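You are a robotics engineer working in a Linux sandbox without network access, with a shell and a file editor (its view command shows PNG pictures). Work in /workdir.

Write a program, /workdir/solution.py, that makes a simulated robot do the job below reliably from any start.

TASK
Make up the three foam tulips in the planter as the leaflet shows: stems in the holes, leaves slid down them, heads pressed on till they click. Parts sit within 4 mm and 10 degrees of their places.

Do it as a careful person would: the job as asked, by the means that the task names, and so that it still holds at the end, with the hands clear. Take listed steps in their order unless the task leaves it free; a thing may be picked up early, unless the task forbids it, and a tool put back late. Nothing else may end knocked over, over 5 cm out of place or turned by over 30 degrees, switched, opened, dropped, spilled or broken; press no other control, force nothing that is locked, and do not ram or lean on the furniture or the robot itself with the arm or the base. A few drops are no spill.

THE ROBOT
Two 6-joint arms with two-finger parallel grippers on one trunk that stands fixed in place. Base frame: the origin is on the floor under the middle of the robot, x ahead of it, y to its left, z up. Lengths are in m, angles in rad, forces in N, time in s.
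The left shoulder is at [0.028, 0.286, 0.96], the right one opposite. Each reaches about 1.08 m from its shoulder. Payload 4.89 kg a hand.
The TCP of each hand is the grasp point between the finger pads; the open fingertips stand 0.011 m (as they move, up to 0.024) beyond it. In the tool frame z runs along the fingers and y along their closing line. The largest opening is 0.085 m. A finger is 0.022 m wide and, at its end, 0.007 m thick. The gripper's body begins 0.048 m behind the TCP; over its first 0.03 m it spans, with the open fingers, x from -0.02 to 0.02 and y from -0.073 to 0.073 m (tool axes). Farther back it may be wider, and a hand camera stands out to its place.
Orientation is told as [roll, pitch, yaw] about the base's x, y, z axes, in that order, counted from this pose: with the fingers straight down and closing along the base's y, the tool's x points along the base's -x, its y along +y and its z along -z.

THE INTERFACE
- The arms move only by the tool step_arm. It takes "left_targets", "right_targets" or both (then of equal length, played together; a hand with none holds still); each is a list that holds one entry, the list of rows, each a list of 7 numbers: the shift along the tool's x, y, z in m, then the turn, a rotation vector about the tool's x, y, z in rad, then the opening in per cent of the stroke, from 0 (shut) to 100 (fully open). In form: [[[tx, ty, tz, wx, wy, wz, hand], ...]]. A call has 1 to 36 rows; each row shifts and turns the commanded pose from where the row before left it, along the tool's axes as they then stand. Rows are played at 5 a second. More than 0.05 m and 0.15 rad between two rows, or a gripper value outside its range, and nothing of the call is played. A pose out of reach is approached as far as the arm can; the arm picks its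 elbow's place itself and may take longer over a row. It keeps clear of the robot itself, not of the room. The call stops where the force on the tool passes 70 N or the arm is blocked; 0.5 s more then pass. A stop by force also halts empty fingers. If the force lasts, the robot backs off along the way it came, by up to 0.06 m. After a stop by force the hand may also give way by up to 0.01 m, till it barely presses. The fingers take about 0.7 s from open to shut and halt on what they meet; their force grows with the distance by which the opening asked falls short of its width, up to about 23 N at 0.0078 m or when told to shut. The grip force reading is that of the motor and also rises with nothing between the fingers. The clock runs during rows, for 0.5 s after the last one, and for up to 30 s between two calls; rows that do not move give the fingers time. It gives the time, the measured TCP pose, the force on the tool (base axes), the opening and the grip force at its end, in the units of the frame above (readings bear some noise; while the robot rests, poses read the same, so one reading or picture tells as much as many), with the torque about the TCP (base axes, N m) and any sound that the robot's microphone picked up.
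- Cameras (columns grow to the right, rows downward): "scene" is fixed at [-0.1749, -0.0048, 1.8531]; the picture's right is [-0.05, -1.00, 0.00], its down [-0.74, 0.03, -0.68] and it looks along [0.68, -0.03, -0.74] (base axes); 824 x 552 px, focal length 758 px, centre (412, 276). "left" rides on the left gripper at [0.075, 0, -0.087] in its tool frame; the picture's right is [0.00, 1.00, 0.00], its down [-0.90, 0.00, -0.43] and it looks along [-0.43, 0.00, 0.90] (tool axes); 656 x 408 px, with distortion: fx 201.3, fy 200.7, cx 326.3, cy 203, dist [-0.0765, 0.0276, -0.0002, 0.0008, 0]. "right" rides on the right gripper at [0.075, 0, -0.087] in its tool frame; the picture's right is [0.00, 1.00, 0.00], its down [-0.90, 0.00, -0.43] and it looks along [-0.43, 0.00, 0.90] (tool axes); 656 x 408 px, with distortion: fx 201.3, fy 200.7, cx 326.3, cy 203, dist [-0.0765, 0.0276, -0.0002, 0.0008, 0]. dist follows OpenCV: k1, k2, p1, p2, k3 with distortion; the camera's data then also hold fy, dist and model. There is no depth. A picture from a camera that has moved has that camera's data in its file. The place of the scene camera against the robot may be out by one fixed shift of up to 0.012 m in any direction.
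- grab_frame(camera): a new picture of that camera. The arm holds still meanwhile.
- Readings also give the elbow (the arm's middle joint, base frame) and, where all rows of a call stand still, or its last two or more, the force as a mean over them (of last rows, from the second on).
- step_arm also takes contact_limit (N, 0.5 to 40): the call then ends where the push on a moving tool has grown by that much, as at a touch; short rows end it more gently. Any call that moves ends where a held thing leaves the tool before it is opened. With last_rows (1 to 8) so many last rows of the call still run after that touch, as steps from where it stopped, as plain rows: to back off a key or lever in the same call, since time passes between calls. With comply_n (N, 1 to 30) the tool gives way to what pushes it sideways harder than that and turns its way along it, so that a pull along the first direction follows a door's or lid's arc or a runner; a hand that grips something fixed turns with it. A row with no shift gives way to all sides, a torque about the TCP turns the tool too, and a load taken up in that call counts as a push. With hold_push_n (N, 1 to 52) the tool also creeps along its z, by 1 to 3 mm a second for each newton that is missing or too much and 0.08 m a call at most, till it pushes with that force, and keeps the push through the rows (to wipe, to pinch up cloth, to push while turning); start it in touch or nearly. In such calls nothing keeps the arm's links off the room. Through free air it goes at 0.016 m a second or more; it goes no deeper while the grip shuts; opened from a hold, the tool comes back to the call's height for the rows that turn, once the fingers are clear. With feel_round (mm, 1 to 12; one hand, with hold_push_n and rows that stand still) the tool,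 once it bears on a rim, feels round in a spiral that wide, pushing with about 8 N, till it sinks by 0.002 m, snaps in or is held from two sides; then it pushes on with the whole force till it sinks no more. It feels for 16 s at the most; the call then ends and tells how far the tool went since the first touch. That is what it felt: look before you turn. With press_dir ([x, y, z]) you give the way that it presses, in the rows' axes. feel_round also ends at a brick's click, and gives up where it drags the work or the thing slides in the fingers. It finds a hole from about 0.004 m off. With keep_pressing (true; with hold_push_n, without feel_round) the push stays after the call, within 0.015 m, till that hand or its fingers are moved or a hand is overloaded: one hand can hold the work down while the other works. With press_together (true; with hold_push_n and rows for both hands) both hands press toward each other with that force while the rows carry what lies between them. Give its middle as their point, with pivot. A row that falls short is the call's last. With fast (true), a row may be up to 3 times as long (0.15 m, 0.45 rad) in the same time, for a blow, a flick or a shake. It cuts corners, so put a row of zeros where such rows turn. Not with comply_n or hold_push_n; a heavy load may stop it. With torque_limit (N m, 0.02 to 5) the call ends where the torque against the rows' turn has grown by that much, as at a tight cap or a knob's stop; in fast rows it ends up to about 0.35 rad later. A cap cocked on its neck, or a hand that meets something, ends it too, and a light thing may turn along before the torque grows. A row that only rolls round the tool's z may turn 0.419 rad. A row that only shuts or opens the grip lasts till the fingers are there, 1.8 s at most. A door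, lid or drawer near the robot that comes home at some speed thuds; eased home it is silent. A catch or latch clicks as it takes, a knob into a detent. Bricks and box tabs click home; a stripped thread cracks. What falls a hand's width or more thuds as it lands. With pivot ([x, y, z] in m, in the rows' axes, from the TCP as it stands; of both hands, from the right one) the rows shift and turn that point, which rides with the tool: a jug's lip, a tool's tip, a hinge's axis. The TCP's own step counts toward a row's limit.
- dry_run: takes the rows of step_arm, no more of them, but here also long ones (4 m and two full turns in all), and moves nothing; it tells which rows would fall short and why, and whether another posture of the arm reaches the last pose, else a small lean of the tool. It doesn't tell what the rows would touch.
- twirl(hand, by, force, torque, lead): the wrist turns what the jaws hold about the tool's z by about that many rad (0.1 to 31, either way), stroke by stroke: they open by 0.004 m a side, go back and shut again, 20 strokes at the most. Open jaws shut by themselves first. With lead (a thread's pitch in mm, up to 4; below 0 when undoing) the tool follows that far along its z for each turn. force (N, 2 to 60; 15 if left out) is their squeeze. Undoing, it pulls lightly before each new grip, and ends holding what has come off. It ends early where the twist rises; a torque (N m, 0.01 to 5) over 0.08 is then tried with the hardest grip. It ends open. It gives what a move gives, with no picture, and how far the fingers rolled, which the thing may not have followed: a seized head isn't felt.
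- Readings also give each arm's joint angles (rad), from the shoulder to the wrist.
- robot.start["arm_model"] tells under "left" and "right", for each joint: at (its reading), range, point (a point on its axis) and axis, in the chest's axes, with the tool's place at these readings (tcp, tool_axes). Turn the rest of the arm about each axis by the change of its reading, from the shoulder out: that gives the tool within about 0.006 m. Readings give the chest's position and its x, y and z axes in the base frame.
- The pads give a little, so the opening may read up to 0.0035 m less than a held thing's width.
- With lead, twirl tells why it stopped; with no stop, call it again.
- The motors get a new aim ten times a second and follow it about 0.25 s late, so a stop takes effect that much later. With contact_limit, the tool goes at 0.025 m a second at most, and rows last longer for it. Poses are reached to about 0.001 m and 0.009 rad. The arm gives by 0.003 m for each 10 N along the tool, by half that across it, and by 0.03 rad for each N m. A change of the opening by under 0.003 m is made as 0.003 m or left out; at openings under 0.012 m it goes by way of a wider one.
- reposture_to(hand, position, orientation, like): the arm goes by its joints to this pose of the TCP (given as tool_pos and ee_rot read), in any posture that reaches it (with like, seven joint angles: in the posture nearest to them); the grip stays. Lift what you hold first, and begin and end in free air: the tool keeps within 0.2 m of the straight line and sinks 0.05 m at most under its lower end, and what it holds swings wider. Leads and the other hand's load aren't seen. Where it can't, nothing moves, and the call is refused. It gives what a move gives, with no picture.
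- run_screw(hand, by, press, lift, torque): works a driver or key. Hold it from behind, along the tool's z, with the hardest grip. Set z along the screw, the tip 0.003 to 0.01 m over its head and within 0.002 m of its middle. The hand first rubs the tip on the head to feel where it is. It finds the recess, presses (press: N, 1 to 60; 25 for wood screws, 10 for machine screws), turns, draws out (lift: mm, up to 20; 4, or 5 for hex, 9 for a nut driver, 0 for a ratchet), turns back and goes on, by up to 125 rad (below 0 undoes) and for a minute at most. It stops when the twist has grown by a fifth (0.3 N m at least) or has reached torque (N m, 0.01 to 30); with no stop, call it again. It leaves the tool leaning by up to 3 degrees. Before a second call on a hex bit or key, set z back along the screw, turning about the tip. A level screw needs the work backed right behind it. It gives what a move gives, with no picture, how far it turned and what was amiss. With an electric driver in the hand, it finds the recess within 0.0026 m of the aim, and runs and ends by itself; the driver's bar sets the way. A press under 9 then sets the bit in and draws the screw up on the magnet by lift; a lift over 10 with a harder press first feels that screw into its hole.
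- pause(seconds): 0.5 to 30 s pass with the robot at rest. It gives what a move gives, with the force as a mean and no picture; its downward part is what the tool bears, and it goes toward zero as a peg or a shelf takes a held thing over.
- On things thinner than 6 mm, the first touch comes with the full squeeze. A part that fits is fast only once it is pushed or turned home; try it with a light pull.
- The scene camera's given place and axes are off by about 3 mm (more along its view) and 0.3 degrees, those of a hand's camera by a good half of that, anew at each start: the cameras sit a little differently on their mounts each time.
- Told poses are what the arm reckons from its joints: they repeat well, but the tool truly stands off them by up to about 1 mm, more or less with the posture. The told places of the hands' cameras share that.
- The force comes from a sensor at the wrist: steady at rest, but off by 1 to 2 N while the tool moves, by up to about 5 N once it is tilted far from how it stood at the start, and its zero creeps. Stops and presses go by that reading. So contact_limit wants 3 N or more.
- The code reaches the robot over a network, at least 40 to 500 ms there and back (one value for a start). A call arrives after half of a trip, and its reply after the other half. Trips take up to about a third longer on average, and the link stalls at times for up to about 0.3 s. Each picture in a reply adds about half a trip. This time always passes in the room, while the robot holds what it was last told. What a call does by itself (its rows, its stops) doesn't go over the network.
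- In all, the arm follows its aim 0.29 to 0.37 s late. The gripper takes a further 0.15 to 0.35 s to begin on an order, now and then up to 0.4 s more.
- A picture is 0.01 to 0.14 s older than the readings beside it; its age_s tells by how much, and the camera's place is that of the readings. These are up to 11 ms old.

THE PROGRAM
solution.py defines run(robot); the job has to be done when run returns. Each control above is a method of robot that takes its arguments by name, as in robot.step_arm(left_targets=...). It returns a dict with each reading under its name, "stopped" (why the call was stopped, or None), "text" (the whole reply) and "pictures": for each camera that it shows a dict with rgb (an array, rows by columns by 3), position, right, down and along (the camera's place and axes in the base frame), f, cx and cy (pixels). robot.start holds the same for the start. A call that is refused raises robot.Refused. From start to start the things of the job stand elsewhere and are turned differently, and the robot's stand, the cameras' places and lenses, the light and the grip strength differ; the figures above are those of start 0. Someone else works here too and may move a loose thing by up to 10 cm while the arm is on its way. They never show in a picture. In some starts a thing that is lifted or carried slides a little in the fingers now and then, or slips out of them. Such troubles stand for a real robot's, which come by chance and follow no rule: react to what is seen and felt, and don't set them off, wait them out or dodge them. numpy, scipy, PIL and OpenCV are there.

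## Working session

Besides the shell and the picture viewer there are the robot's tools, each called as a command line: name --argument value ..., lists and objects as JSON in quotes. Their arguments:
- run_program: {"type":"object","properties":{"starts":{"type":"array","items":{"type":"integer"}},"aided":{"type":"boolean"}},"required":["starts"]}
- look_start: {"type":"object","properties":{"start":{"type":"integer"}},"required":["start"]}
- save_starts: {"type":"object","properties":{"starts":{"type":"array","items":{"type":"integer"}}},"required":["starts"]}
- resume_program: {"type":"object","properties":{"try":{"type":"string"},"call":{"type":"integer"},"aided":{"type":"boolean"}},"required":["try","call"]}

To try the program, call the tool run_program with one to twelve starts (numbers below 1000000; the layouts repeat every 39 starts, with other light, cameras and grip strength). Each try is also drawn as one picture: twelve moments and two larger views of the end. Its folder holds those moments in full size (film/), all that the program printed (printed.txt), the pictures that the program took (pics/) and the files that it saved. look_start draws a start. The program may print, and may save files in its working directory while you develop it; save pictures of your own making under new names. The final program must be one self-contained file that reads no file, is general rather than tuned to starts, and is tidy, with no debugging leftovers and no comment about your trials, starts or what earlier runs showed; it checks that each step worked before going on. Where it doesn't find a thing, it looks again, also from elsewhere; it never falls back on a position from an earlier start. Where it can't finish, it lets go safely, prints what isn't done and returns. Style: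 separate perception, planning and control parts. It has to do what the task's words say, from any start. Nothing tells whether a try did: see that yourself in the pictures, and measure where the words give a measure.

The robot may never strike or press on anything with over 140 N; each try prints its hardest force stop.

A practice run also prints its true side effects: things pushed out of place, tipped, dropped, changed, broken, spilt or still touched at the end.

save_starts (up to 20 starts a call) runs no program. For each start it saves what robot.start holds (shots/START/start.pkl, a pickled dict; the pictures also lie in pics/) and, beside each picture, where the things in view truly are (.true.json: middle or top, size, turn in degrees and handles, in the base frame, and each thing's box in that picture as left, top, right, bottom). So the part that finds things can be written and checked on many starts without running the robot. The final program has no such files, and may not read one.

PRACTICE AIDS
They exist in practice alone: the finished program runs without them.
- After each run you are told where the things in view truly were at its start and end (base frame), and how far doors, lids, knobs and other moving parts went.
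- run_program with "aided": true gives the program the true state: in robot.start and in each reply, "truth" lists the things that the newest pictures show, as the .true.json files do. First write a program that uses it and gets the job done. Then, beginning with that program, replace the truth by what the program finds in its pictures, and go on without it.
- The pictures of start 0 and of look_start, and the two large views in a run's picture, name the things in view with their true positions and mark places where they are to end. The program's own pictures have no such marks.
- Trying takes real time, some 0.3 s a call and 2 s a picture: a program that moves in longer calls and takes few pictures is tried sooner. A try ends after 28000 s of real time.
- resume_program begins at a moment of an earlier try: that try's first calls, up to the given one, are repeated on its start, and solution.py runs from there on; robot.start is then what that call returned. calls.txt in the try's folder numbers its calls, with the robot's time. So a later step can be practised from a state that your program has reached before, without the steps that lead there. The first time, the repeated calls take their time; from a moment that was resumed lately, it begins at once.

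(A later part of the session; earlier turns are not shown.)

View /workdir/view/a.png

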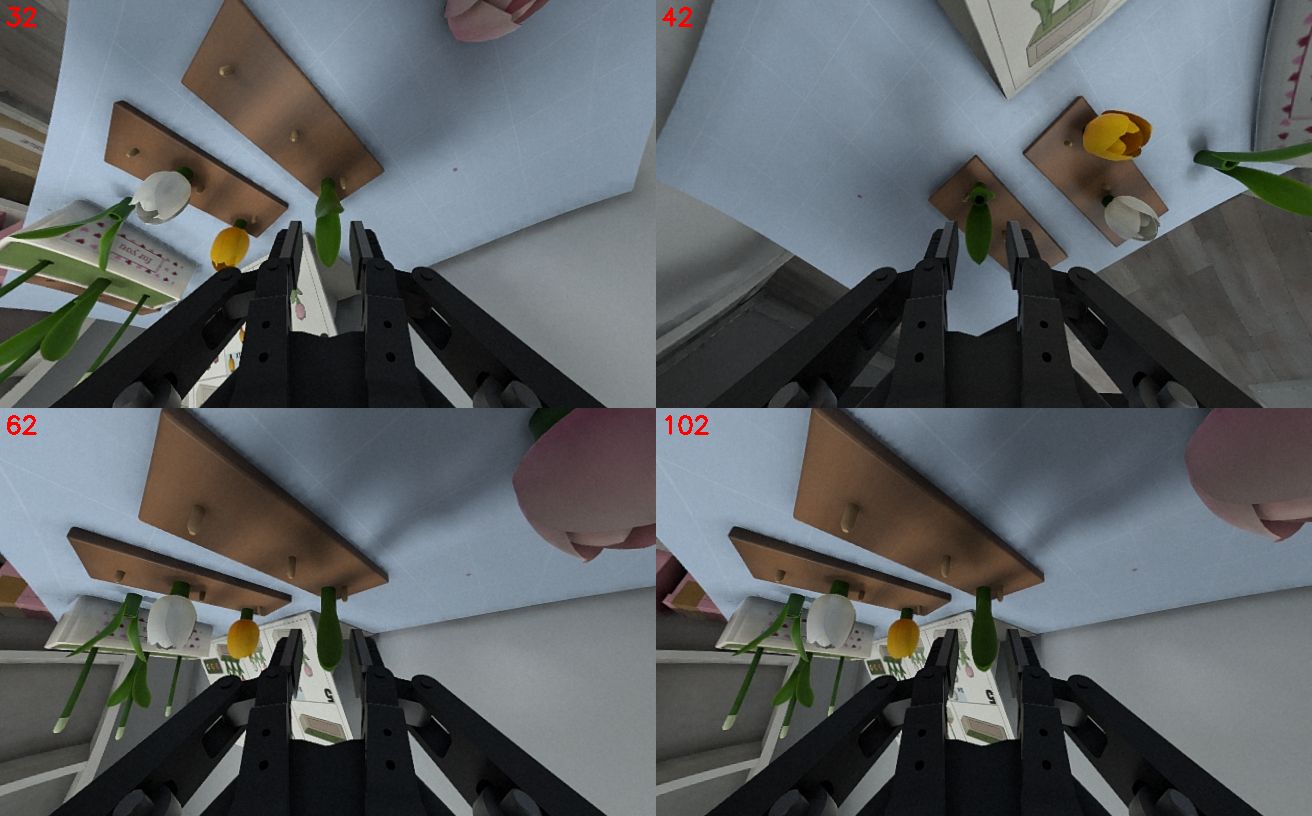

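```bash
cd /workdir; ls; wc -l src/*; cat dev/build.sh; cat src/2_kit.py
```

```text
dev
pics
runs
shots
solution.py
src
src_015
src_020
src_023
src_027
src_029
src_031
start0
view
   196 src/1_geometry.py
    95 src/2_kit.py
   633 src/3_perception.py
   519 src/4_planning.py
   121 src/5_control.py
   650 src/6_job.py
  2214 total
#!/bin/bash
# build.sh final | build.sh [slide drop moved]
cd /workdir
if [ "$1" = final ]; then cat src/[0-9]_*.py | grep -v '#DEBUG' > solution.py
else cat src/[0-9]_*.py dev/shim.py | sed "s/^FAULTS = .*/FAULTS = dict(slide=${1:-0}, drop=${2:-0}, moved=${3:-0})/" > solution.py; fi
python -c "import ast;ast.parse(open('solution.py').read())" && wc -l solution.py
# =============================================================================
# The kit and the hand. A thing's frame stands at the middle of its foot, z up.
# =============================================================================

TABLE_TOP = 0.72
TABLE_SIZE = (0.94, 0.44)
RACK_HEIGHT = 32 * MM
SOIL_HEIGHT = 56 * MM
HOLE_SPACING = 50 * MM
HOLE_DEPTHS = (48 * MM, 28 * MM, 48 * MM)
HEAD_SWAYS = (4 * MM, 7.5 * MM, 4 * MM)    # how far the play in each hole lets the top of a tulip lean
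STEM_LENGTH = 140 * MM
HEAD_HEIGHT = 59 * MM
HEAD_SOCKET = 14 * MM

BLADE = np.array([  # rows of one edge, the midrib and the other edge, from the root to the tip
    [(7.4, 0.5, 12.6), (8.0, 0, 12.6), (7.2, -0.5, 12.6)],
    [(6.5, 5.4, 22.2), (8.8, 0, 21.8), (5.7, -5.0, 22.3)],
    [(6.9, 8.0, 32.0), (10.6, 0, 31.1), (6.6, -7.8, 32.1)],
    [(8.4, 9.4, 42.0), (13.3, 0, 40.3), (9.1, -9.6, 41.7)],
    [(11.3, 9.7, 52.1), (17.0, 0, 49.6), (13.3, -10.4, 51.2)],
    [(14.8, 9.1, 60.0), (20.5, 0, 57.0), (17.6, -10.2, 58.5)],
    [(19.5, 7.5, 67.5), (24.7, 0, 64.4), (22.6, -8.9, 65.6)],
    [(24.2, 5.2, 72.6), (28.2, 0, 69.9), (26.8, -6.5, 70.8)],
    [(30.5, 0.4, 74.7), (31.1, 0, 74.3), (30.7, -0.5, 74.6)]])
BLOOM = [(6.5, 13), (10.1, 15.5), (14.7, 20.5), (17.1, 27), (17.3, 35), (16.5, 44), (14, 53), (11, 58.5)]

PARTS = {
    'stem': Shape([('green', lathe([(2.4, 0), (3, 1), (3, 126)])),
                   ('pale', lathe([(3, 126), (3, 135.5), (2.3, 138.5), (0.9, 140)]))], 4 * MM),
    'leaf': Shape([('green', lathe([(6.9, 0), (6.9, 25.5)]))]
                  + [('green', BLADE[i:i + 2].reshape(-1, 3) * (side, side, 1))
                     for side in (1, -1) for i in range(len(BLADE) - 1)], 4 * MM),
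    **{colour: Shape([('green', lathe([(6.2, 0), (6.2, 14)])), (colour, lathe(BLOOM))])
       for colour in ('pink', 'yellow', 'white')}}
HEADS = ('pink', 'yellow', 'white')
# The ways in which each part comes to lie, as (tilt, turn about its own axis); the first is the flattest.
LYING = {'stem': [(90 * DEG, 0)], 'leaf': [(87 * DEG, 90 * DEG), (70 * DEG, 0)],
         **dict.fromkeys(HEADS, [(97 * DEG, 0)])}


def squashed(shape, direction, width):
    """A soft shape as it looks when it is squeezed to `width` along a direction."""
    give = max(0, 1 - width / np.ptp(np.vstack(shape.corners) @ direction))
    return Shape([(colour, (corners - give * np.outer((corners - shape.middle) @ direction, direction)) / MM)
                  for colour, corners in zip(shape.colours, shape.corners)])


TABLE = Shape([('table', box((-470, 470), (-220, 220), (-20, 0)))])
PLANTER = Shape([('cream', rounded_box(164, 74, 6, (0, 56)))], 7 * MM)
SOIL = Shape([('soil', rounded_box(155, 65, 4, (56.5, 57)))])
RACK = Shape([('wood', box((-84, 84), (-28, 28), (0, 32)))], 7 * MM)
BOARD = Shape([('wood', box((-84, 84), (-35, 35), (0, 10)))]
              + [('wood', box((x - 3, x + 3), (-3, 3), (10, 26))) for x in (-56, 0, 56)], 7 * MM)
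LEAFLET = Shape([('cream', prism([(0, 0), (153, 265), (193, 0)], 210))], 12 * MM)

# What the leaflet shows. The planter's x runs from left to right as seen from its printed side,
# its holes are counted that way, and turns are counted from it.
STEPS = [(name, hole) for name in ('stem', 'leaf') for hole in (0, 2, 1)] + [('pink', 0), ('white', 2), ('yellow', 1)]
LEAF_TURN = 64 * DEG

STROKE = 85 * MM
PAD_LENGTH = 37.5 * MM
DOWN = lean(np.pi)


def fingertip(gap):
    """How far the fingertips stand beyond the TCP at this opening."""
    swing = np.arcsin(gap / (2 * 57.5 * MM) - np.sin(5.7 * DEG))
    return 11 * MM + 57.5 * MM * (np.cos(swing) - np.cos(39.8 * DEG))


def gripper(gap):
    """The hand's shape in the tool frame at this opening."""
    return _gripper(round(gap / MM))


@functools.cache
def _gripper(gap):
    inner, tip = gap / 2, fingertip(gap * MM) / MM
    finger = [prism([(inner, tip), (inner + 7, tip), (inner + 9, tip - 38), (inner, tip - 38)], 11),
              prism([(inner + 7, tip - 17), (inner + 13, tip - 22), (inner + 32, tip - 48), (inner + 30, tip - 56),
                     (inner + 4, tip - 50), (inner + 4, tip - 38)], 13.5),
              prism([(inner + 4, tip - 41), (inner + 12, tip - 37), (inner + 20, tip - 44), (21, -81), (7, -75)], 19.5),
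              prism([(inner + 32, tip - 47), (inner + 19, tip - 52), (30, -88), (62 + inner * 0.27, -63 - inner * 0.4),
                     (58, -58 - inner * 0.8)], 13.5)]
    body = [prism([(-13, -70), (13, -70), (38, -80), (38, -100), (-38, -100), (-38, -80)], 30),
            prism([(-14, -50), (14, -50), (20, -75), (-20, -75)], 18),
            lathe([(44, -100), (44, -250)], sides=8),
            box((-64, -30), (-24, 24), (-145, -88))]
    camera = [box((40, 80), (-8, 8), (-128, -102)), box((62, 102), (-15, 15), (-120, -82))]
    return Shape([('hand', piece * (1, side, 1)) for piece in finger for side in (1, -1)]
                 + [('hand', piece) for piece in body + camera], 12 * MM)
```

```bash
cd /workdir; cat src/6_job.py
```

```text
# =============================================================================
# The job
# =============================================================================

CRAMPED = 9                 # the cost of a plan from which on it is better to make room first
PATIENCE = 14               # how many actions in a row may bring no progress
LEAF_TOLERANCE = 5.5 * DEG  # errors beyond these two are corrected
HEAD_TOLERANCE = 2.1 * MM
TRUINGS = 12                # how many rounds of such corrections are made at most
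PRESSES = (26, 33, 40)      # N
TROUBLES = (Setback, ValueError, cv2.error)     # the last two come of pictures that show too little to work with


class Job:
    def __init__(self, robot):
        self.robot = robot
        self.arms = [Arm(robot, side) for side in ('left', 'right')]
        self.scene = Camera()
        self.bench = self.arm = self.planner = None
        self.pending = None     # the step whose part is thought to be in the planter but was not seen there
        self.presses = {}       # for each head that is set on but has not clicked: the forces left to try
        self.draws = {}         # for each head: which way it was last drawn upright, and how far past the middle
        self.trued = False      # whether the tulips have been set right since a part was last added
        self.doubted = False    # whether the planter has been looked for anew since then
        self.idle = 0           # how many actions there have been since then
        self.scans = 0

    # --- Getting about ---------------------------------------------------------------------------

    def use(self, arm):
        """Makes `arm` the working one and parks the other."""
        other, = (each for each in self.arms if each is not arm)
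        self.arm, self.planner = other, Planner(other, arm, self.bench)
        self.park()
        self.arm, self.planner = arm, Planner(arm, other, self.bench)

    def park(self):
        """Takes the working arm as far out of the way as it can go."""
        model = self.arm.model
        with contextlib.suppress(Setback):
            self.travel(model.tools(model.parked[None])[0], model.parked)

    def travel(self, goal, joints=None):
        legs = self.planner.route(goal, joints)
        if legs is None and self.bench.surveyed and self.look_at_planter([(0, 0.35, -1)], distance=0.39):
            legs = self.planner.route(goal, joints)
        if legs is None:
            raise Setback('there is no free way')
        self.arm.follow(legs)

    def set_fingers(self, opening):
        """Sets the empty fingers, first drawing them back from anything that they would meet."""
        arm = self.arm
        if opening != arm.opening:
            tool = self.planner.finger_room(opening)
            if norm(origin(tool) - origin(arm.tool)) > 1 * MM:
                log('  ROOM', norm(origin(tool) - origin(arm.tool)) / MM) #DEBUG
                arm.move(tool)
            arm.grip(opening)
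            if arm.gap > opening + 4 * MM:
                arm.release(STROKE)
                raise Setback('something came between the fingers')

    def look(self):
        """A view from the working hand, whose load is checked in it."""
        arm, picture = self.arm, self.arm.take_picture()
        if arm.load is None:
            return arm.view(picture)
        self.track(arm.view(picture))
        return arm.view(picture, arm.held)

    def look_at(self, target, distance, toward, facing=None):
        """A list with one view of the target, or with none if the hand cannot get there."""
        for goal in self.planner.viewpoints(target, distance, toward, facing):
            legs = self.planner.route(goal)
            if legs:
                self.arm.follow(legs)
                return [self.look()]
        return []

    def look_at_planter(self, directions, height=0, distance=0.21):
        middle = hole_pose(self.bench.planter.place, 1) @ rise(height)
        return [view for toward in directions
                for view in self.look_at(origin(middle), distance, middle[:3, :3] @ toward)]

    # --- Finding things --------------------------------------------------------------------------

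    def find_bench(self):
        """Finds the planter, the table and the leaflet, raising the hands for new pictures if need be."""
        pictures = self.robot.start['pictures']
        for _ in range(4):
            views = [View(pictures['scene'], self.scene)] + [arm.view(pictures[arm.side]) for arm in self.arms]
            planter, score = find_planter(views, (0.6, 0), 1.0)
            if score > 0.45:
                break
            for arm in self.arms:
                arm.move(pose([-0.03, 0.08 if arm.side == 'left' else -0.08, 0.06]) @ arm.tool)
            pictures = {name: self.robot.grab_frame(camera=name)['pictures'][name] for name in pictures}
        else:
            raise Setback('the planter is not to be seen')
        learn_cast(views, origin(planter), 0.2)
        table = find_table(views, planter)
        if planter[:3, 1] @ table[:3, 1] < 0:
            planter = planter @ spin(np.pi)
        self.bench = Bench(table, find_leaflet(views, table), planter)
        log('bench', score, self.bench.planter, self.bench.leaflet) #DEBUG
        middle = origin(planter) + 0.1 * table[:3, 0]
        self.use(min(self.arms, key=lambda arm: norm(arm.model.points[0] - middle)))

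    def scan(self):
        """Views all along the table, each time from another side."""
        table, slant = self.bench.table.place, (0, 0.35, -0.35)[self.scans % 3]
        self.scans += 1
        return [view for along in (0.33, 0.155, -0.02, -0.195, -0.37)
                for view in self.look_at(origin(table @ pose([along + slant / 10, -0.05, 0])), 0.39,
                                         table[:3, :3] @ (slant, 0.35, -1), heading(table) + np.pi / 2)]

    def locate_planter(self, views):
        """Finds the planter anew if it is not where it was, and measures it. Returns close views of it."""
        bench = self.bench
        planter, quality = fit_planter(views, bench.planter.place, bench.fitted.values())
        if quality < 0.5:
            planter, _ = find_planter(views, origin(bench.planter.place), 0.3, [bench.leaflet])
            if planter[:3, 0] @ bench.planter.place[:3, 0] < 0:
                planter = planter @ spin(np.pi)
            bench.move_planter(planter)
            planter, quality = fit_planter(views, planter, bench.fitted.values())
        log('planter q', quality) #DEBUG
        if quality < 0.35:
            raise Setback('the planter is not to be seen')
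        bench.move_planter(planter)
        close = self.look_at_planter([(0.45, 0, -1), (0, 0.8, -1), (0, 0.2, -1), (-0.45, 0, -1)])
        if not self.arm.calibrated:
            learn_cast(views + close, origin(planter), 0.2)
            marks = hole_marks(views + close, planter, [bench.leaflet, *bench.fitted.values()])
            if len(marks) < 6:
                raise Setback('the holes are not to be seen')
            bench.move_planter(calibrate(views + close, planter, marks))
            self.arm.calibrated = True
            log('planter', len(close), len(marks), origin(self.arm.camera.seat) / MM, turn_of(self.arm.camera.seat) / DEG) #DEBUG
        else:
            self.check_planter(close)
        log('planter', bench.planter) #DEBUG
        return close

    def check_planter(self, views):
        """Makes sure that the planter is where it was, and follows it if it has been nudged."""
        bench = self.bench
        if all(presence(view, bench.planter, []) is None for view in views):
            return
        planter, quality = fit_planter(views, bench.planter.place, bench.fitted.values())
        change = inv(bench.planter.place) @ planter
        log('  planter', quality, origin(change) / MM, heading(change) / DEG) #DEBUG
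        if quality < 0.62 and not self.doubted:
            self.doubted = True
            raise Setback('the planter may have been moved')
        if quality > 0.55 and (norm(origin(change)) > 1.5 * MM or abs(heading(change)) > 1.2 * DEG):
            bench.move_planter(planter)

    def face_planter(self, views):
        """Settles which side of the planter is its front, by the print on it."""
        bench = self.bench
        for toward in (None, (0, -0.9, -1), (0.5, 1, -1), (-0.5, 1, -1)):
            views = views + self.look_at_planter([toward] if toward else [])
            for turn in (0, np.pi):
                side = bench.planter.place @ spin(turn)
                printed = print_on_side(views, side, [bench.leaflet])
                if printed is not None:
                    log('print', turn, printed) #DEBUG
                    bench.move_planter(side if printed > 0.02 else side @ spin(np.pi))
                    return
        raise Setback("the planter's sides are not to be seen")

    def survey(self):
        """Finds where everything is."""
        arm, bench = self.arm, self.bench
        if arm.load is None:
            self.set_fingers(STROKE)
        views = self.scan()
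        if not views:
            raise Setback('the hand cannot get over the table')
        if not bench.surveyed:
            bench.leaflet.place = find_leaflet(views, bench.table.place)
        close = self.locate_planter(views)
        views += close
        if not bench.surveyed:
            bench.table.place = find_table(views, bench.planter.place)
            bench.leaflet.place = find_leaflet(views, bench.table.place)
            self.face_planter(views)
        if self.pending and arm.load is None:
            self.confirm(close)
        self.check_holes(close)
        bench.holders, bench.loose = [], []
        bench.holders = find_holders(views, bench.table.place, bench.things())
        self.take_stock(views, PARTS)
        bench.surveyed = True
        fallen = [part for part in bench.loose if is_lying(part.place)]
        for part, side in itertools.product(fallen, (-0.5, 0.5)):
            views += self.look_at(part.middle, 0.2, bench.table.place[:3, :3] @ (side, 0.3, -1))
        self.take_stock(views, [part.name for part in fallen])
        log('stock', *bench.holders, *bench.loose) #DEBUG

    def take_stock(self, views, names):
        """Finds the loose parts of these kinds, the plainest ones first."""
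        bench, load = self.bench, self.arm.load
        bench.loose = [part for part in bench.loose if part.name not in names]
        for name in filter(names.__contains__, ('yellow', 'pink', 'white', 'leaf', 'stem')):
            count = len(bench.wanted(name)) - bool(load and load.name == name)
            bench.loose += find_parts(name, views, bench.things(), bench.table, bench.on_table, count)

    def measure(self, views, step):
        """Measures the part of a step in the planter. Returns it, or None if it does not show there."""
        bench, (name, hole) = self.bench, step
        known, place = bench.fitted.get(step), bench.seat(*step)
        if known:
            place = rise(origin(place)[2] - origin(known.place)[2]) @ known.place
        part, others = Thing(name, PARTS[name], place), bench.things([known])
        part.place, quality = fit_planted(views, part, hole_pose(bench.planter.place, hole), others)
        shares = [share for view in views for share in [presence(view, part, others)] if share is not None]
        log('  measure', step, quality, np.array(shares), part, 'off', bench.error(part, hole)[0] / MM, bench.error(part, hole)[1] / DEG) #DEBUG
        return part if quality > 0.35 and np.mean(shares or [1]) > 0.5 else None

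    def check_holes(self, views):
        """Strikes off any tulip of which nothing shows in its hole any more."""
        for hole in range(3):
            steps = [step for step in self.bench.fitted if step[1] == hole]
            if len(views) > 2 and not any(self.measure(views, step) for step in reversed(steps)):
                for step in steps:
                    del self.bench.fitted[step]
                    self.presses.pop(step, None)

    def confirm(self, views):
        """Counts the pending step as done if its part shows in its place."""
        part = self.measure(views, self.pending)
        if part:
            self.bench.fitted[self.pending], self.pending = part, None
            self.trued = self.doubted = False
        return part is not None

    # --- Picking up and setting down -------------------------------------------------------------

    def come_to(self, part, tool, opening):
        """Stops the hand short of a tool pose at a loose part for a last look. Returns that pose, corrected."""
        self.set_fingers(opening)
        self.travel(tool @ rise(-STANDOFF))
        view, others, former = self.look(), self.bench.things([part]), part.place
        part.place, quality = fit_loose(view, part, others)
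        share = presence(view, part, others)
        log('  refit', quality, share, part) #DEBUG
        if quality < 0.35 or (share is not None and share < 0.2):
            raise Setback(f'the {part.name} part is no longer where it was')
        tool = part.place @ inv(former) @ tool
        self.arm.move(tool @ rise(-STANDOFF))
        return tool

    def pick(self, grasp):
        arm, bench, part = self.arm, self.bench, grasp.part
        log('PICK', part, grasp.cost, 'slant', tilt(grasp.load.place @ DOWN) / DEG, 'w', grasp.width / MM) #DEBUG
        tool = self.come_to(part, grasp.tool, opening_for(grasp.width))
        if arm.feel(tool, 5, 5 * MM) and norm(origin(arm.tool) - origin(tool)) > 3 * MM:
            bench.misses.append(tool)
            arm.move(tool @ rise(-STANDOFF))
            raise Setback(f'something is in the way of the {part.name} part')
        arm.line_up(tool)
        arm.grip(squeeze_for(part.name, grasp.width), gently=part.name != 'stem')
        if not arm.hold():
            bench.misses.append(tool)
            arm.release(opening_for(grasp.width))
            raise Setback(f'the fingers missed the {part.name} part')
        arm.load = Grasp(0, part, arm.tool, grasp.width).load
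        # As they close, the fingers draw the part to their middle.
        arm.load.place[1, 3] = arm.load.expected[1, 3] = (inv(tool) @ part.place)[1, 3]
        bench.loose.remove(part)
        arm.feel(rise(30 * MM) @ tool, 8, 3 * MM)
        arm.move(rise(75 * MM) @ tool)
        self.look()

    def track(self, view):
        """Measures how the load sits in the fingers. It may have slid down at any time since the last look."""
        arm, load = self.arm, self.arm.load
        expected = Thing(load.name, load.shape, arm.tool @ load.expected)
        if load.felt:
            sight = (origin(expected.place) - origin(view.place)) @ expected.place[:3, :2]
            ways = [sign * expected.place[:3, :2] @ sight / norm(sight) for sign in (1, -1)]
        else:
            former_down = arm.tool[:3, :3] @ load.down
            ways = [-Z, former_down][:1 + (former_down[2] > -0.94)]
        place, quality = fit_held(view, expected, arm.gap, ways)
< truncated lines 289-338 >
...distance(part) < 0.12), key=distance)
        for group in (parts, *([part] for part in near)):
            grasps = [grasp for part in group if part.name != 'stem' or is_lying(part.place)
                      for grasp in self.planner.grasps(part) + self.planner.holds(part) if grasp.cost < limit]
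            for grasp in sorted(grasps, key=lambda grasp: grasp.cost)[:8]:
                if self.planner.can_come_to(grasp):
                    self.pick(grasp)
                    self.set_down()
                    return True
        return np.isinf(limit) and any(self.nudge(part) for part in parts if is_lying(part.place))

    # --- Fitting ---------------------------------------------------------------------------------

    def find_socket(self, views, hole):
        """Measures where the load is to enter. Returns that pose, and whether the socket itself was seen."""
        bench, name = self.bench, self.arm.load.name
        if tilt(self.arm.tool @ DOWN) < 35 * DEG:
            self.check_planter(views[-1:])
        mouth = hole_pose(bench.planter.place, hole)
        if name == 'stem':
            spots = [find_hole(view, mouth, bench.fitted.values()) for view in views]
            spots = [spot for spot in spots if spot is not None]
            log('  hole', *[(spot - origin(mouth)) / MM for spot in spots]) #DEBUG
            return at(spots[-1] + 2 * MM * Z, mouth) if spots else mouth, bool(spots)
        stem = bench.fitted['stem', hole]
        place, quality = fit_planted(views, stem, mouth, bench.things([stem]))
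        stem.place = place if quality > 0.25 else stem.place
        log('  stem', quality, stem) #DEBUG
        return bench.socket(name, hole)[0], quality > 0.25

    def gauge(self, socket):
        """Learns how far a held stem has slid, by drawing it up and setting its foot on the soil beside the hole."""
        arm, load = self.arm, self.arm.load
        foot = at(origin(socket) - 10 * MM * self.bench.table.place[:3, 1], arm.held.place)
        tool = foot @ inv(load.place)
        arm.feel(rise(35 * MM + max(origin(tool)[2] - origin(arm.tool)[2], 0)) @ arm.tool, 15, 4 * MM)
        arm.feel(at([*origin(tool)[:2], origin(arm.tool)[2]], tool), 6, 4 * MM)
        if arm.feel(rise(-8 * MM) @ tool, step=3 * MM):
            log('  GAUGE', (origin(arm.tool) - origin(tool)) / MM) #DEBUG
            load.lower(origin(arm.tool)[2] - origin(tool)[2])

    def bring_home(self, hole, socket, turn):
        """Takes a load that has entered its socket the rest of the way. Returns whether it got there.

        A stem has to meet the hole's floor, and a head the stem's tip. A leaf slides home by itself.
        """
        arm, load = self.arm, self.arm.load
        _, depth = self.bench.socket(load.name, hole)
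        if load.name != 'stem':
            socket = at(origin(self.bench.seat('stem', hole) @ rise(STEM_LENGTH)), socket)
        home = socket @ rise(-depth) @ spin(turn) @ inv(load.place)
        if load.name == 'stem':
            arm.feel(rise(6 * MM) @ home, 6, 4 * MM)
        borne = arm.feel(home if load.name == 'leaf' else rise(-9 * MM) @ home, 4, 1.5 * MM)
        reached = (origin(socket) - origin(arm.held.place))[2]
        log('  HOME', reached / MM, borne) #DEBUG
        if load.name == 'stem':
            return borne and reached > 8 * MM
        return reached > 0.6 * depth and (load.name == 'leaf' or (borne and reached < depth + 2.5 * MM))

    def enter(self, hole, turn):
        """Lines the load up over its socket and feels it in. Returns whether it went in."""
        arm, load = self.arm, self.arm.load
        socket, _ = self.bench.socket(load.name, hole)

        def over(height):
            return socket @ rise(height) @ spin(turn) @ inv(load.place)

        def reached():
            return (origin(socket) - origin(arm.held.place))[2]

        self.travel(over(HOVER + 35 * MM))
        high = self.look()
        socket, _ = self.find_socket([high], hole)
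        for attempt, aside in enumerate(np.array([0, 0, 1, -1, 0, 2, -2]) * (1.5 if load.name in HEADS else 2.5) * MM):
            arm.feel(over(HOVER), 6, 5 * MM)
            low = self.look()
            if not load.sure:
                return False
            socket, seen = self.find_socket([high, low], hole)
            sight = origin(arm.held.place) - origin(low.place)
            socket = pose(aside * sight * (1, 1, 0) / norm(sight[:2])) @ socket
            if not arm.feel(over(6 * MM), step=4 * MM):
                arm.line_up(over(6 * MM), origin(load.place))
                arm.feel(over(-11 * MM))
            log('  ENTER', aside / MM, reached() / MM) #DEBUG
            if reached() > 7 * MM:
                if self.bring_home(hole, socket, turn):
                    return True
            elif load.name == 'stem' and attempt % 4 == 0:
                self.gauge(socket)
            elif reached() < (3 if load.name in HEADS else -3) * MM:
                load.lower(-reached())
            arm.feel(rise((HOVER + reached()).clip(5 * MM)) @ arm.tool, 15, 4 * MM)
            if not seen and load.name != 'stem':
                break
        return False

    def fit_load(self):
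        """Brings the load to its place, or sets it down to be taken afresh."""
        arm, load, clicks = self.arm, self.arm.load, self.arm.clicks
        _, hole, turn = self.planner.placing(load)
        if hole is not None and load.sure:
            self.pending = (load.name, hole)
            try:
                entered = self.enter(hole, turn)
            except Setback:
                # A part that slips from the fingers as it enters is left where it is.
                foot = origin(inv(self.bench.socket(*self.pending)[0]) @ arm.tool @ load.place)
                entered = arm.squeeze < 1 and foot[2] < 0 and norm(foot[:2]) < 10 * MM
                if not entered:
                    raise
            if entered:
                if load.name in HEADS and arm.clicks == clicks:
                    self.presses[self.pending] = list(PRESSES)
                arm.release(load.release)
                if not self.confirm([self.look()]):
                    arm.retake(load)
                    raise Setback(f'the {load.name} part does not show in its place')
                return
            load.failures += 1
            if load.name == 'stem' and load.failures < 3:
                raise Setback('the stem did not go in')
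        self.set_down()
        self.survey()

    def fetch(self, name):
        """Picks up a part of this kind, or makes it easier to pick up."""
        parts = [part for part in self.bench.loose if part.name == name]
        if not parts:
            raise Setback(f'no {name} part is to be seen')
        cost, grasp = min(map(self.planner.plan, parts), key=first)
        if cost < CRAMPED + 2 * self.idle or not self.make_room(parts, cost - 3):
            if np.isfinite(cost):
                self.pick(grasp)
                return
            self.use(self.planner.other)
        self.survey()

    # --- Finishing -------------------------------------------------------------------------------

    def inspect(self):
        """Measures the parts in the planter from above."""
        bench = self.bench
        views = self.look_at_planter([(0, 0.45, -1), (0.35, 0, -1), (-0.35, 0, -1)], 0.08, 0.2)
        self.check_planter(views)
        for step in list(bench.fitted):
            part = self.measure(views, step)
            if part:
                bench.fitted[step] = part
            elif step[0] != 'stem':
                del bench.fitted[step]
                self.pending = step
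                raise Setback(f'the {step[0]} part no longer shows in its place')
        bench.centre_on_leaves()

    def turn_leaf(self, step):
        """Turns a leaf on its stem toward the way it should stand, by closing the fingers round one blade."""
        arm, leaf = self.arm, self.bench.fitted[step]
        wrong = self.bench.error(leaf, step[1])[1]
        tool = self.planner.pinch(leaf, -np.sign(wrong) * min(abs(wrong) + PINCH_PLAY, 22 * DEG))
        log('PINCH', step, None if tool is None else tilt(tool @ DOWN) / DEG) #DEBUG
        if tool is not None:
            self.set_fingers(PINCH_OPENING)
            self.travel(tool @ rise(-50 * MM))
            if not arm.feel(tool, step=4 * MM):
                arm.line_up(tool)
                arm.grip(PINCH_GAP)
            arm.release(PINCH_OPENING)

    def press(self, step, force=None):
        """Sets the shut fingertips on a head, draws it over the middle of its hole and, if asked, presses it on."""
        arm, bench, head, clicks = self.arm, self.bench, self.bench.fitted[step], self.arm.clicks
        tool = self.planner.thumb(head)
        if tool is None:
            raise Setback(f'the {head.name} head cannot be reached')
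        self.set_fingers(0)
        self.travel(rise(50 * MM) @ tool)
        view = self.look()
        self.check_planter([view])
        head.place = (self.measure([view], step) or head).place
        top, proper = [origin(place @ rise(HEAD_HEIGHT)) for place in (head.place, bench.seat(*step))]
        tool = at(top + fingertip(0) * Z, tool)
        arm.feel(rise(8 * MM) @ tool, step=4 * MM)
        arm.line_up(at([*top[:2], origin(arm.tool)[2]], tool))
        if arm.feel(rise(-6 * MM) @ tool, step=1 * MM):
            log('  TOUCH', (origin(arm.tool) - origin(tool)) / MM, 'drag', (proper - top) / MM) #DEBUG
            # Tipped as far as it goes, a stem has its foot at the far side of the hole. Drawn a little
            # past the middle from there, it comes to rest against that side, nearly upright.
            inward, level = (proper - top)[:2] / norm((proper - top)[:2]), origin(arm.tool)[2] - 1 * MM
            former, past = self.draws.get(step, (-inward, 0))
            past = past + 1.2 * MM if former @ inward > 0.3 else 2 * MM     # It has fallen back the same way.
            if not force:
                self.draws[step] = inward, past
            for offset in [1 * MM] if force else [-HEAD_SWAYS[step[1]], past]:
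                arm.feel(at([*(proper[:2] + offset * inward), level], tool), 12, 1 * MM)
            if force:
                arm.feel(rise(-30 * MM) @ arm.tool, force, 1 * MM)
                log('  PRESS', force, (origin(arm.tool) - origin(tool)) / MM, arm.clicks - clicks) #DEBUG
        if force:
            self.presses[step].remove(force)
        if arm.clicks > clicks:
            self.presses.pop(step, None)
        arm.feel(rise(12 * MM) @ arm.tool, 40, 2 * MM)
        arm.move(rise(35 * MM) @ arm.tool)

    def true_up(self):
        """Turns the leaves till they stand as the leaflet shows, and sets upright any tulip that leans."""
        for attempt in range(TRUINGS + 1):
            self.inspect()
            errors = {step: self.bench.error(part, step[1]) for step, part in self.bench.fitted.items()}
            turned = [step for step, (_, turn) in errors.items() if step[0] == 'leaf' and abs(turn) > LEAF_TOLERANCE]
            leaning = [step for step, (shift, _) in errors.items()
                       if step[0] in HEADS and shift > HEAD_TOLERANCE + ramp(attempt, 0, 8) * MM]
            if attempt == TRUINGS or not turned + leaning:
                break
            for step in turned:
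                self.turn_leaf(step)
            for step in leaning:
                self.press(step)
        self.trued = True

    # --- The whole -------------------------------------------------------------------------------

    def advance(self):
        """Does what is due next. Returns False once nothing is."""
        due = [name for name, hole in STEPS if (name, hole) not in self.bench.fitted]
        unpressed = [step for step in self.bench.fitted if self.presses.get(step)]
        if self.arm.load:
            self.fit_load()
        elif unpressed:
            self.press(unpressed[0], self.presses[unpressed[0]][0])
        elif not self.trued and set(due) in (set(HEADS), set()):
            self.true_up()
        elif due:
            self.fetch(due[0])
        else:
            return False
        return True

    def recover(self):
        """Backs off, and takes stock of the load and the bench."""
        arm = self.arm
        arm.feel(rise(65 * MM) @ arm.tool if arm.load else arm.tool @ rise(-40 * MM), 15, 5 * MM)
        if arm.load:
            self.look()
        self.survey()

    def work(self):
        self.find_bench()
        in_doubt, most = True, 0
        while self.idle < PATIENCE:
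            try:
                if in_doubt:
                    self.recover()
                in_doubt = False
                if not self.advance():
                    return
            except TROUBLES as trouble:
                print(f'Setback: {trouble}')
                log('SETBACK', trouble, '' if isinstance(trouble, Setback) else 'EXC ' + traceback.format_exc()) #DEBUG
                in_doubt = True
            self.idle = 0 if len(self.bench.fitted) > most else self.idle + 1
            most = max(most, len(self.bench.fitted))
        raise Setback('no more progress is being made')

    def let_go(self):
        """Puts down what is still in the hand: on a free place if there is one, else on whatever is below."""
        arm = self.arm
        if arm.load:
            try:
                self.set_down()
            except Setback:
                arm.feel(rise(TABLE_TOP - arm.held.cloud[:, 2].min()) @ arm.tool, step=4 * MM)
                arm.release(STROKE)

    def withdraw(self):
        arm = self.arm
        if arm:
            self.let_go()
            self.set_fingers(STROKE)
            self.park()

    def shortcomings(self):
        """What is not as the task asks."""
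        for step in STEPS:
            part = self.bench and self.bench.fitted.get(step)
            label = f'the {step[0]}{" head" * (step[0] in HEADS)} of tulip {step[1] + 1}'
            if not part:
                yield f'{label} is not fitted'
                continue
            shift, turn = self.bench.error(part, step[1])
            if shift > 4 * MM:
                yield f'{label} is {shift / MM:.1f} mm from its place'
            if step[0] == 'leaf' and abs(turn) > 10 * DEG:
                yield f'{label} is turned by {abs(turn) / DEG:.0f} degrees'
            if step in self.presses:
                yield f'{label} did not click'

    def run(self):
        for stage in (self.work, self.withdraw):
            try:
                stage()
            except TROUBLES as trouble:
                print(f'Stopping: {trouble}')
                log('STOP', trouble, '' if isinstance(trouble, Setback) else 'EXC ' + traceback.format_exc()) #DEBUG
            log_end(self) #DEBUG
        missing = list(self.shortcomings())
        print(f'Not done: {"; ".join(missing)}.' if missing else 'The three tulips are made up.')


def run(robot):
    Job(robot).run()
```

```bash
cd /workdir; sed -n 286,342p src/6_job.py
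```

```text
            former_down = arm.tool[:3, :3] @ load.down
            ways = [-Z, former_down][:1 + (former_down[2] > -0.94)]
        place, quality = fit_held(view, expected, arm.gap, ways)
        log_held(self, view, Thing(load.name, load.shape, place), quality, None) #DEBUG
        load.place, load.down = inv(arm.tool) @ place, -arm.tool[2, :3]
        load.sure = quality > (0.18 if load.name == 'stem' else 0.33)
        # A stem's foot is easily taken for a hole, and a head's outline varies with its petals,
        # so small changes in these are not let add up from look to look.
        if load.name == 'leaf' or (load.name in HEADS and norm(origin(load.place - load.expected)) > 7 * MM):
            load.expected = load.place
        if not arm.hold():
            arm.load = None
            raise Setback(f'the {load.name} part is not in the hand')

    def set_down(self):
        """Puts the load on a free part of the table, if possible where it can be taken up well."""
        arm, load, planner = self.arm, self.arm.load, self.planner
        ways = planner.resting_places(load)
        ways[:8] = sorted(ways[:8], key=lambda way: max(planner.plan(Thing(load.name, load.shape, way[1]))[0], CRAMPED))
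        for tool, _ in ways:
            legs = planner.route(rise(50 * MM) @ tool)
            if legs:
                arm.follow(legs)
                if not arm.feel(rise(8 * MM) @ tool, step=4 * MM):
                    arm.feel(rise(-8 * MM) @ tool, step=1.5 * MM)
                log('SET DOWN', arm.held, origin(arm.tool)[2] - origin(tool)[2]) #DEBUG
                self.bench.loose.append(arm.held)
                self.pending = None
                arm.release(load.release)
                if load.name == 'leaf':
                    arm.retake(load)
                return
        raise Setback(f'there is nowhere to put the {load.name} part')

    def nudge(self, part):
        """Pushes a lying part over the table to where there is more room about it. Returns whether it could."""
        arm, way = self.arm, self.planner.nudge(part)
        if way is None or self.planner.route(way[0] @ rise(-STANDOFF), gap=1 * MM) is None:
            return False
        log('DRAG', part, way[1] / MM, tilt(way[0] @ DOWN) / DEG) #DEBUG
        tool = self.come_to(part, way[0], 0)
        arm.feel(tool, step=4 * MM)
        log('  DRAG touch', (origin(arm.tool) - origin(tool)) / MM) #DEBUG
        arm.feel(pose(way[1]) @ arm.tool, 5, 3 * MM)
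        arm.move(arm.tool @ rise(-STANDOFF))
        return True

    def make_room(self, parts, limit):
        """Moves one of these cramped parts to a free place, or else a part near them. Returns whether it did."""
        def distance(part):
            return min(norm(part.middle - cramped.middle) for cramped in parts)

        near = sorted((part for part in self.bench.loose if part not in parts and distance(part) < 0.12), key=distance)
        for group in (parts, *([part] for part in near)):
            grasps = [grasp for part in group if part.name != 'stem' or is_lying(part.place)
                      for grasp in self.planner.grasps(part) + self.planner.holds(part) if grasp.cost < limit]
            for grasp in sorted(grasps, key=lambda grasp: grasp.cost)[:8]:
```

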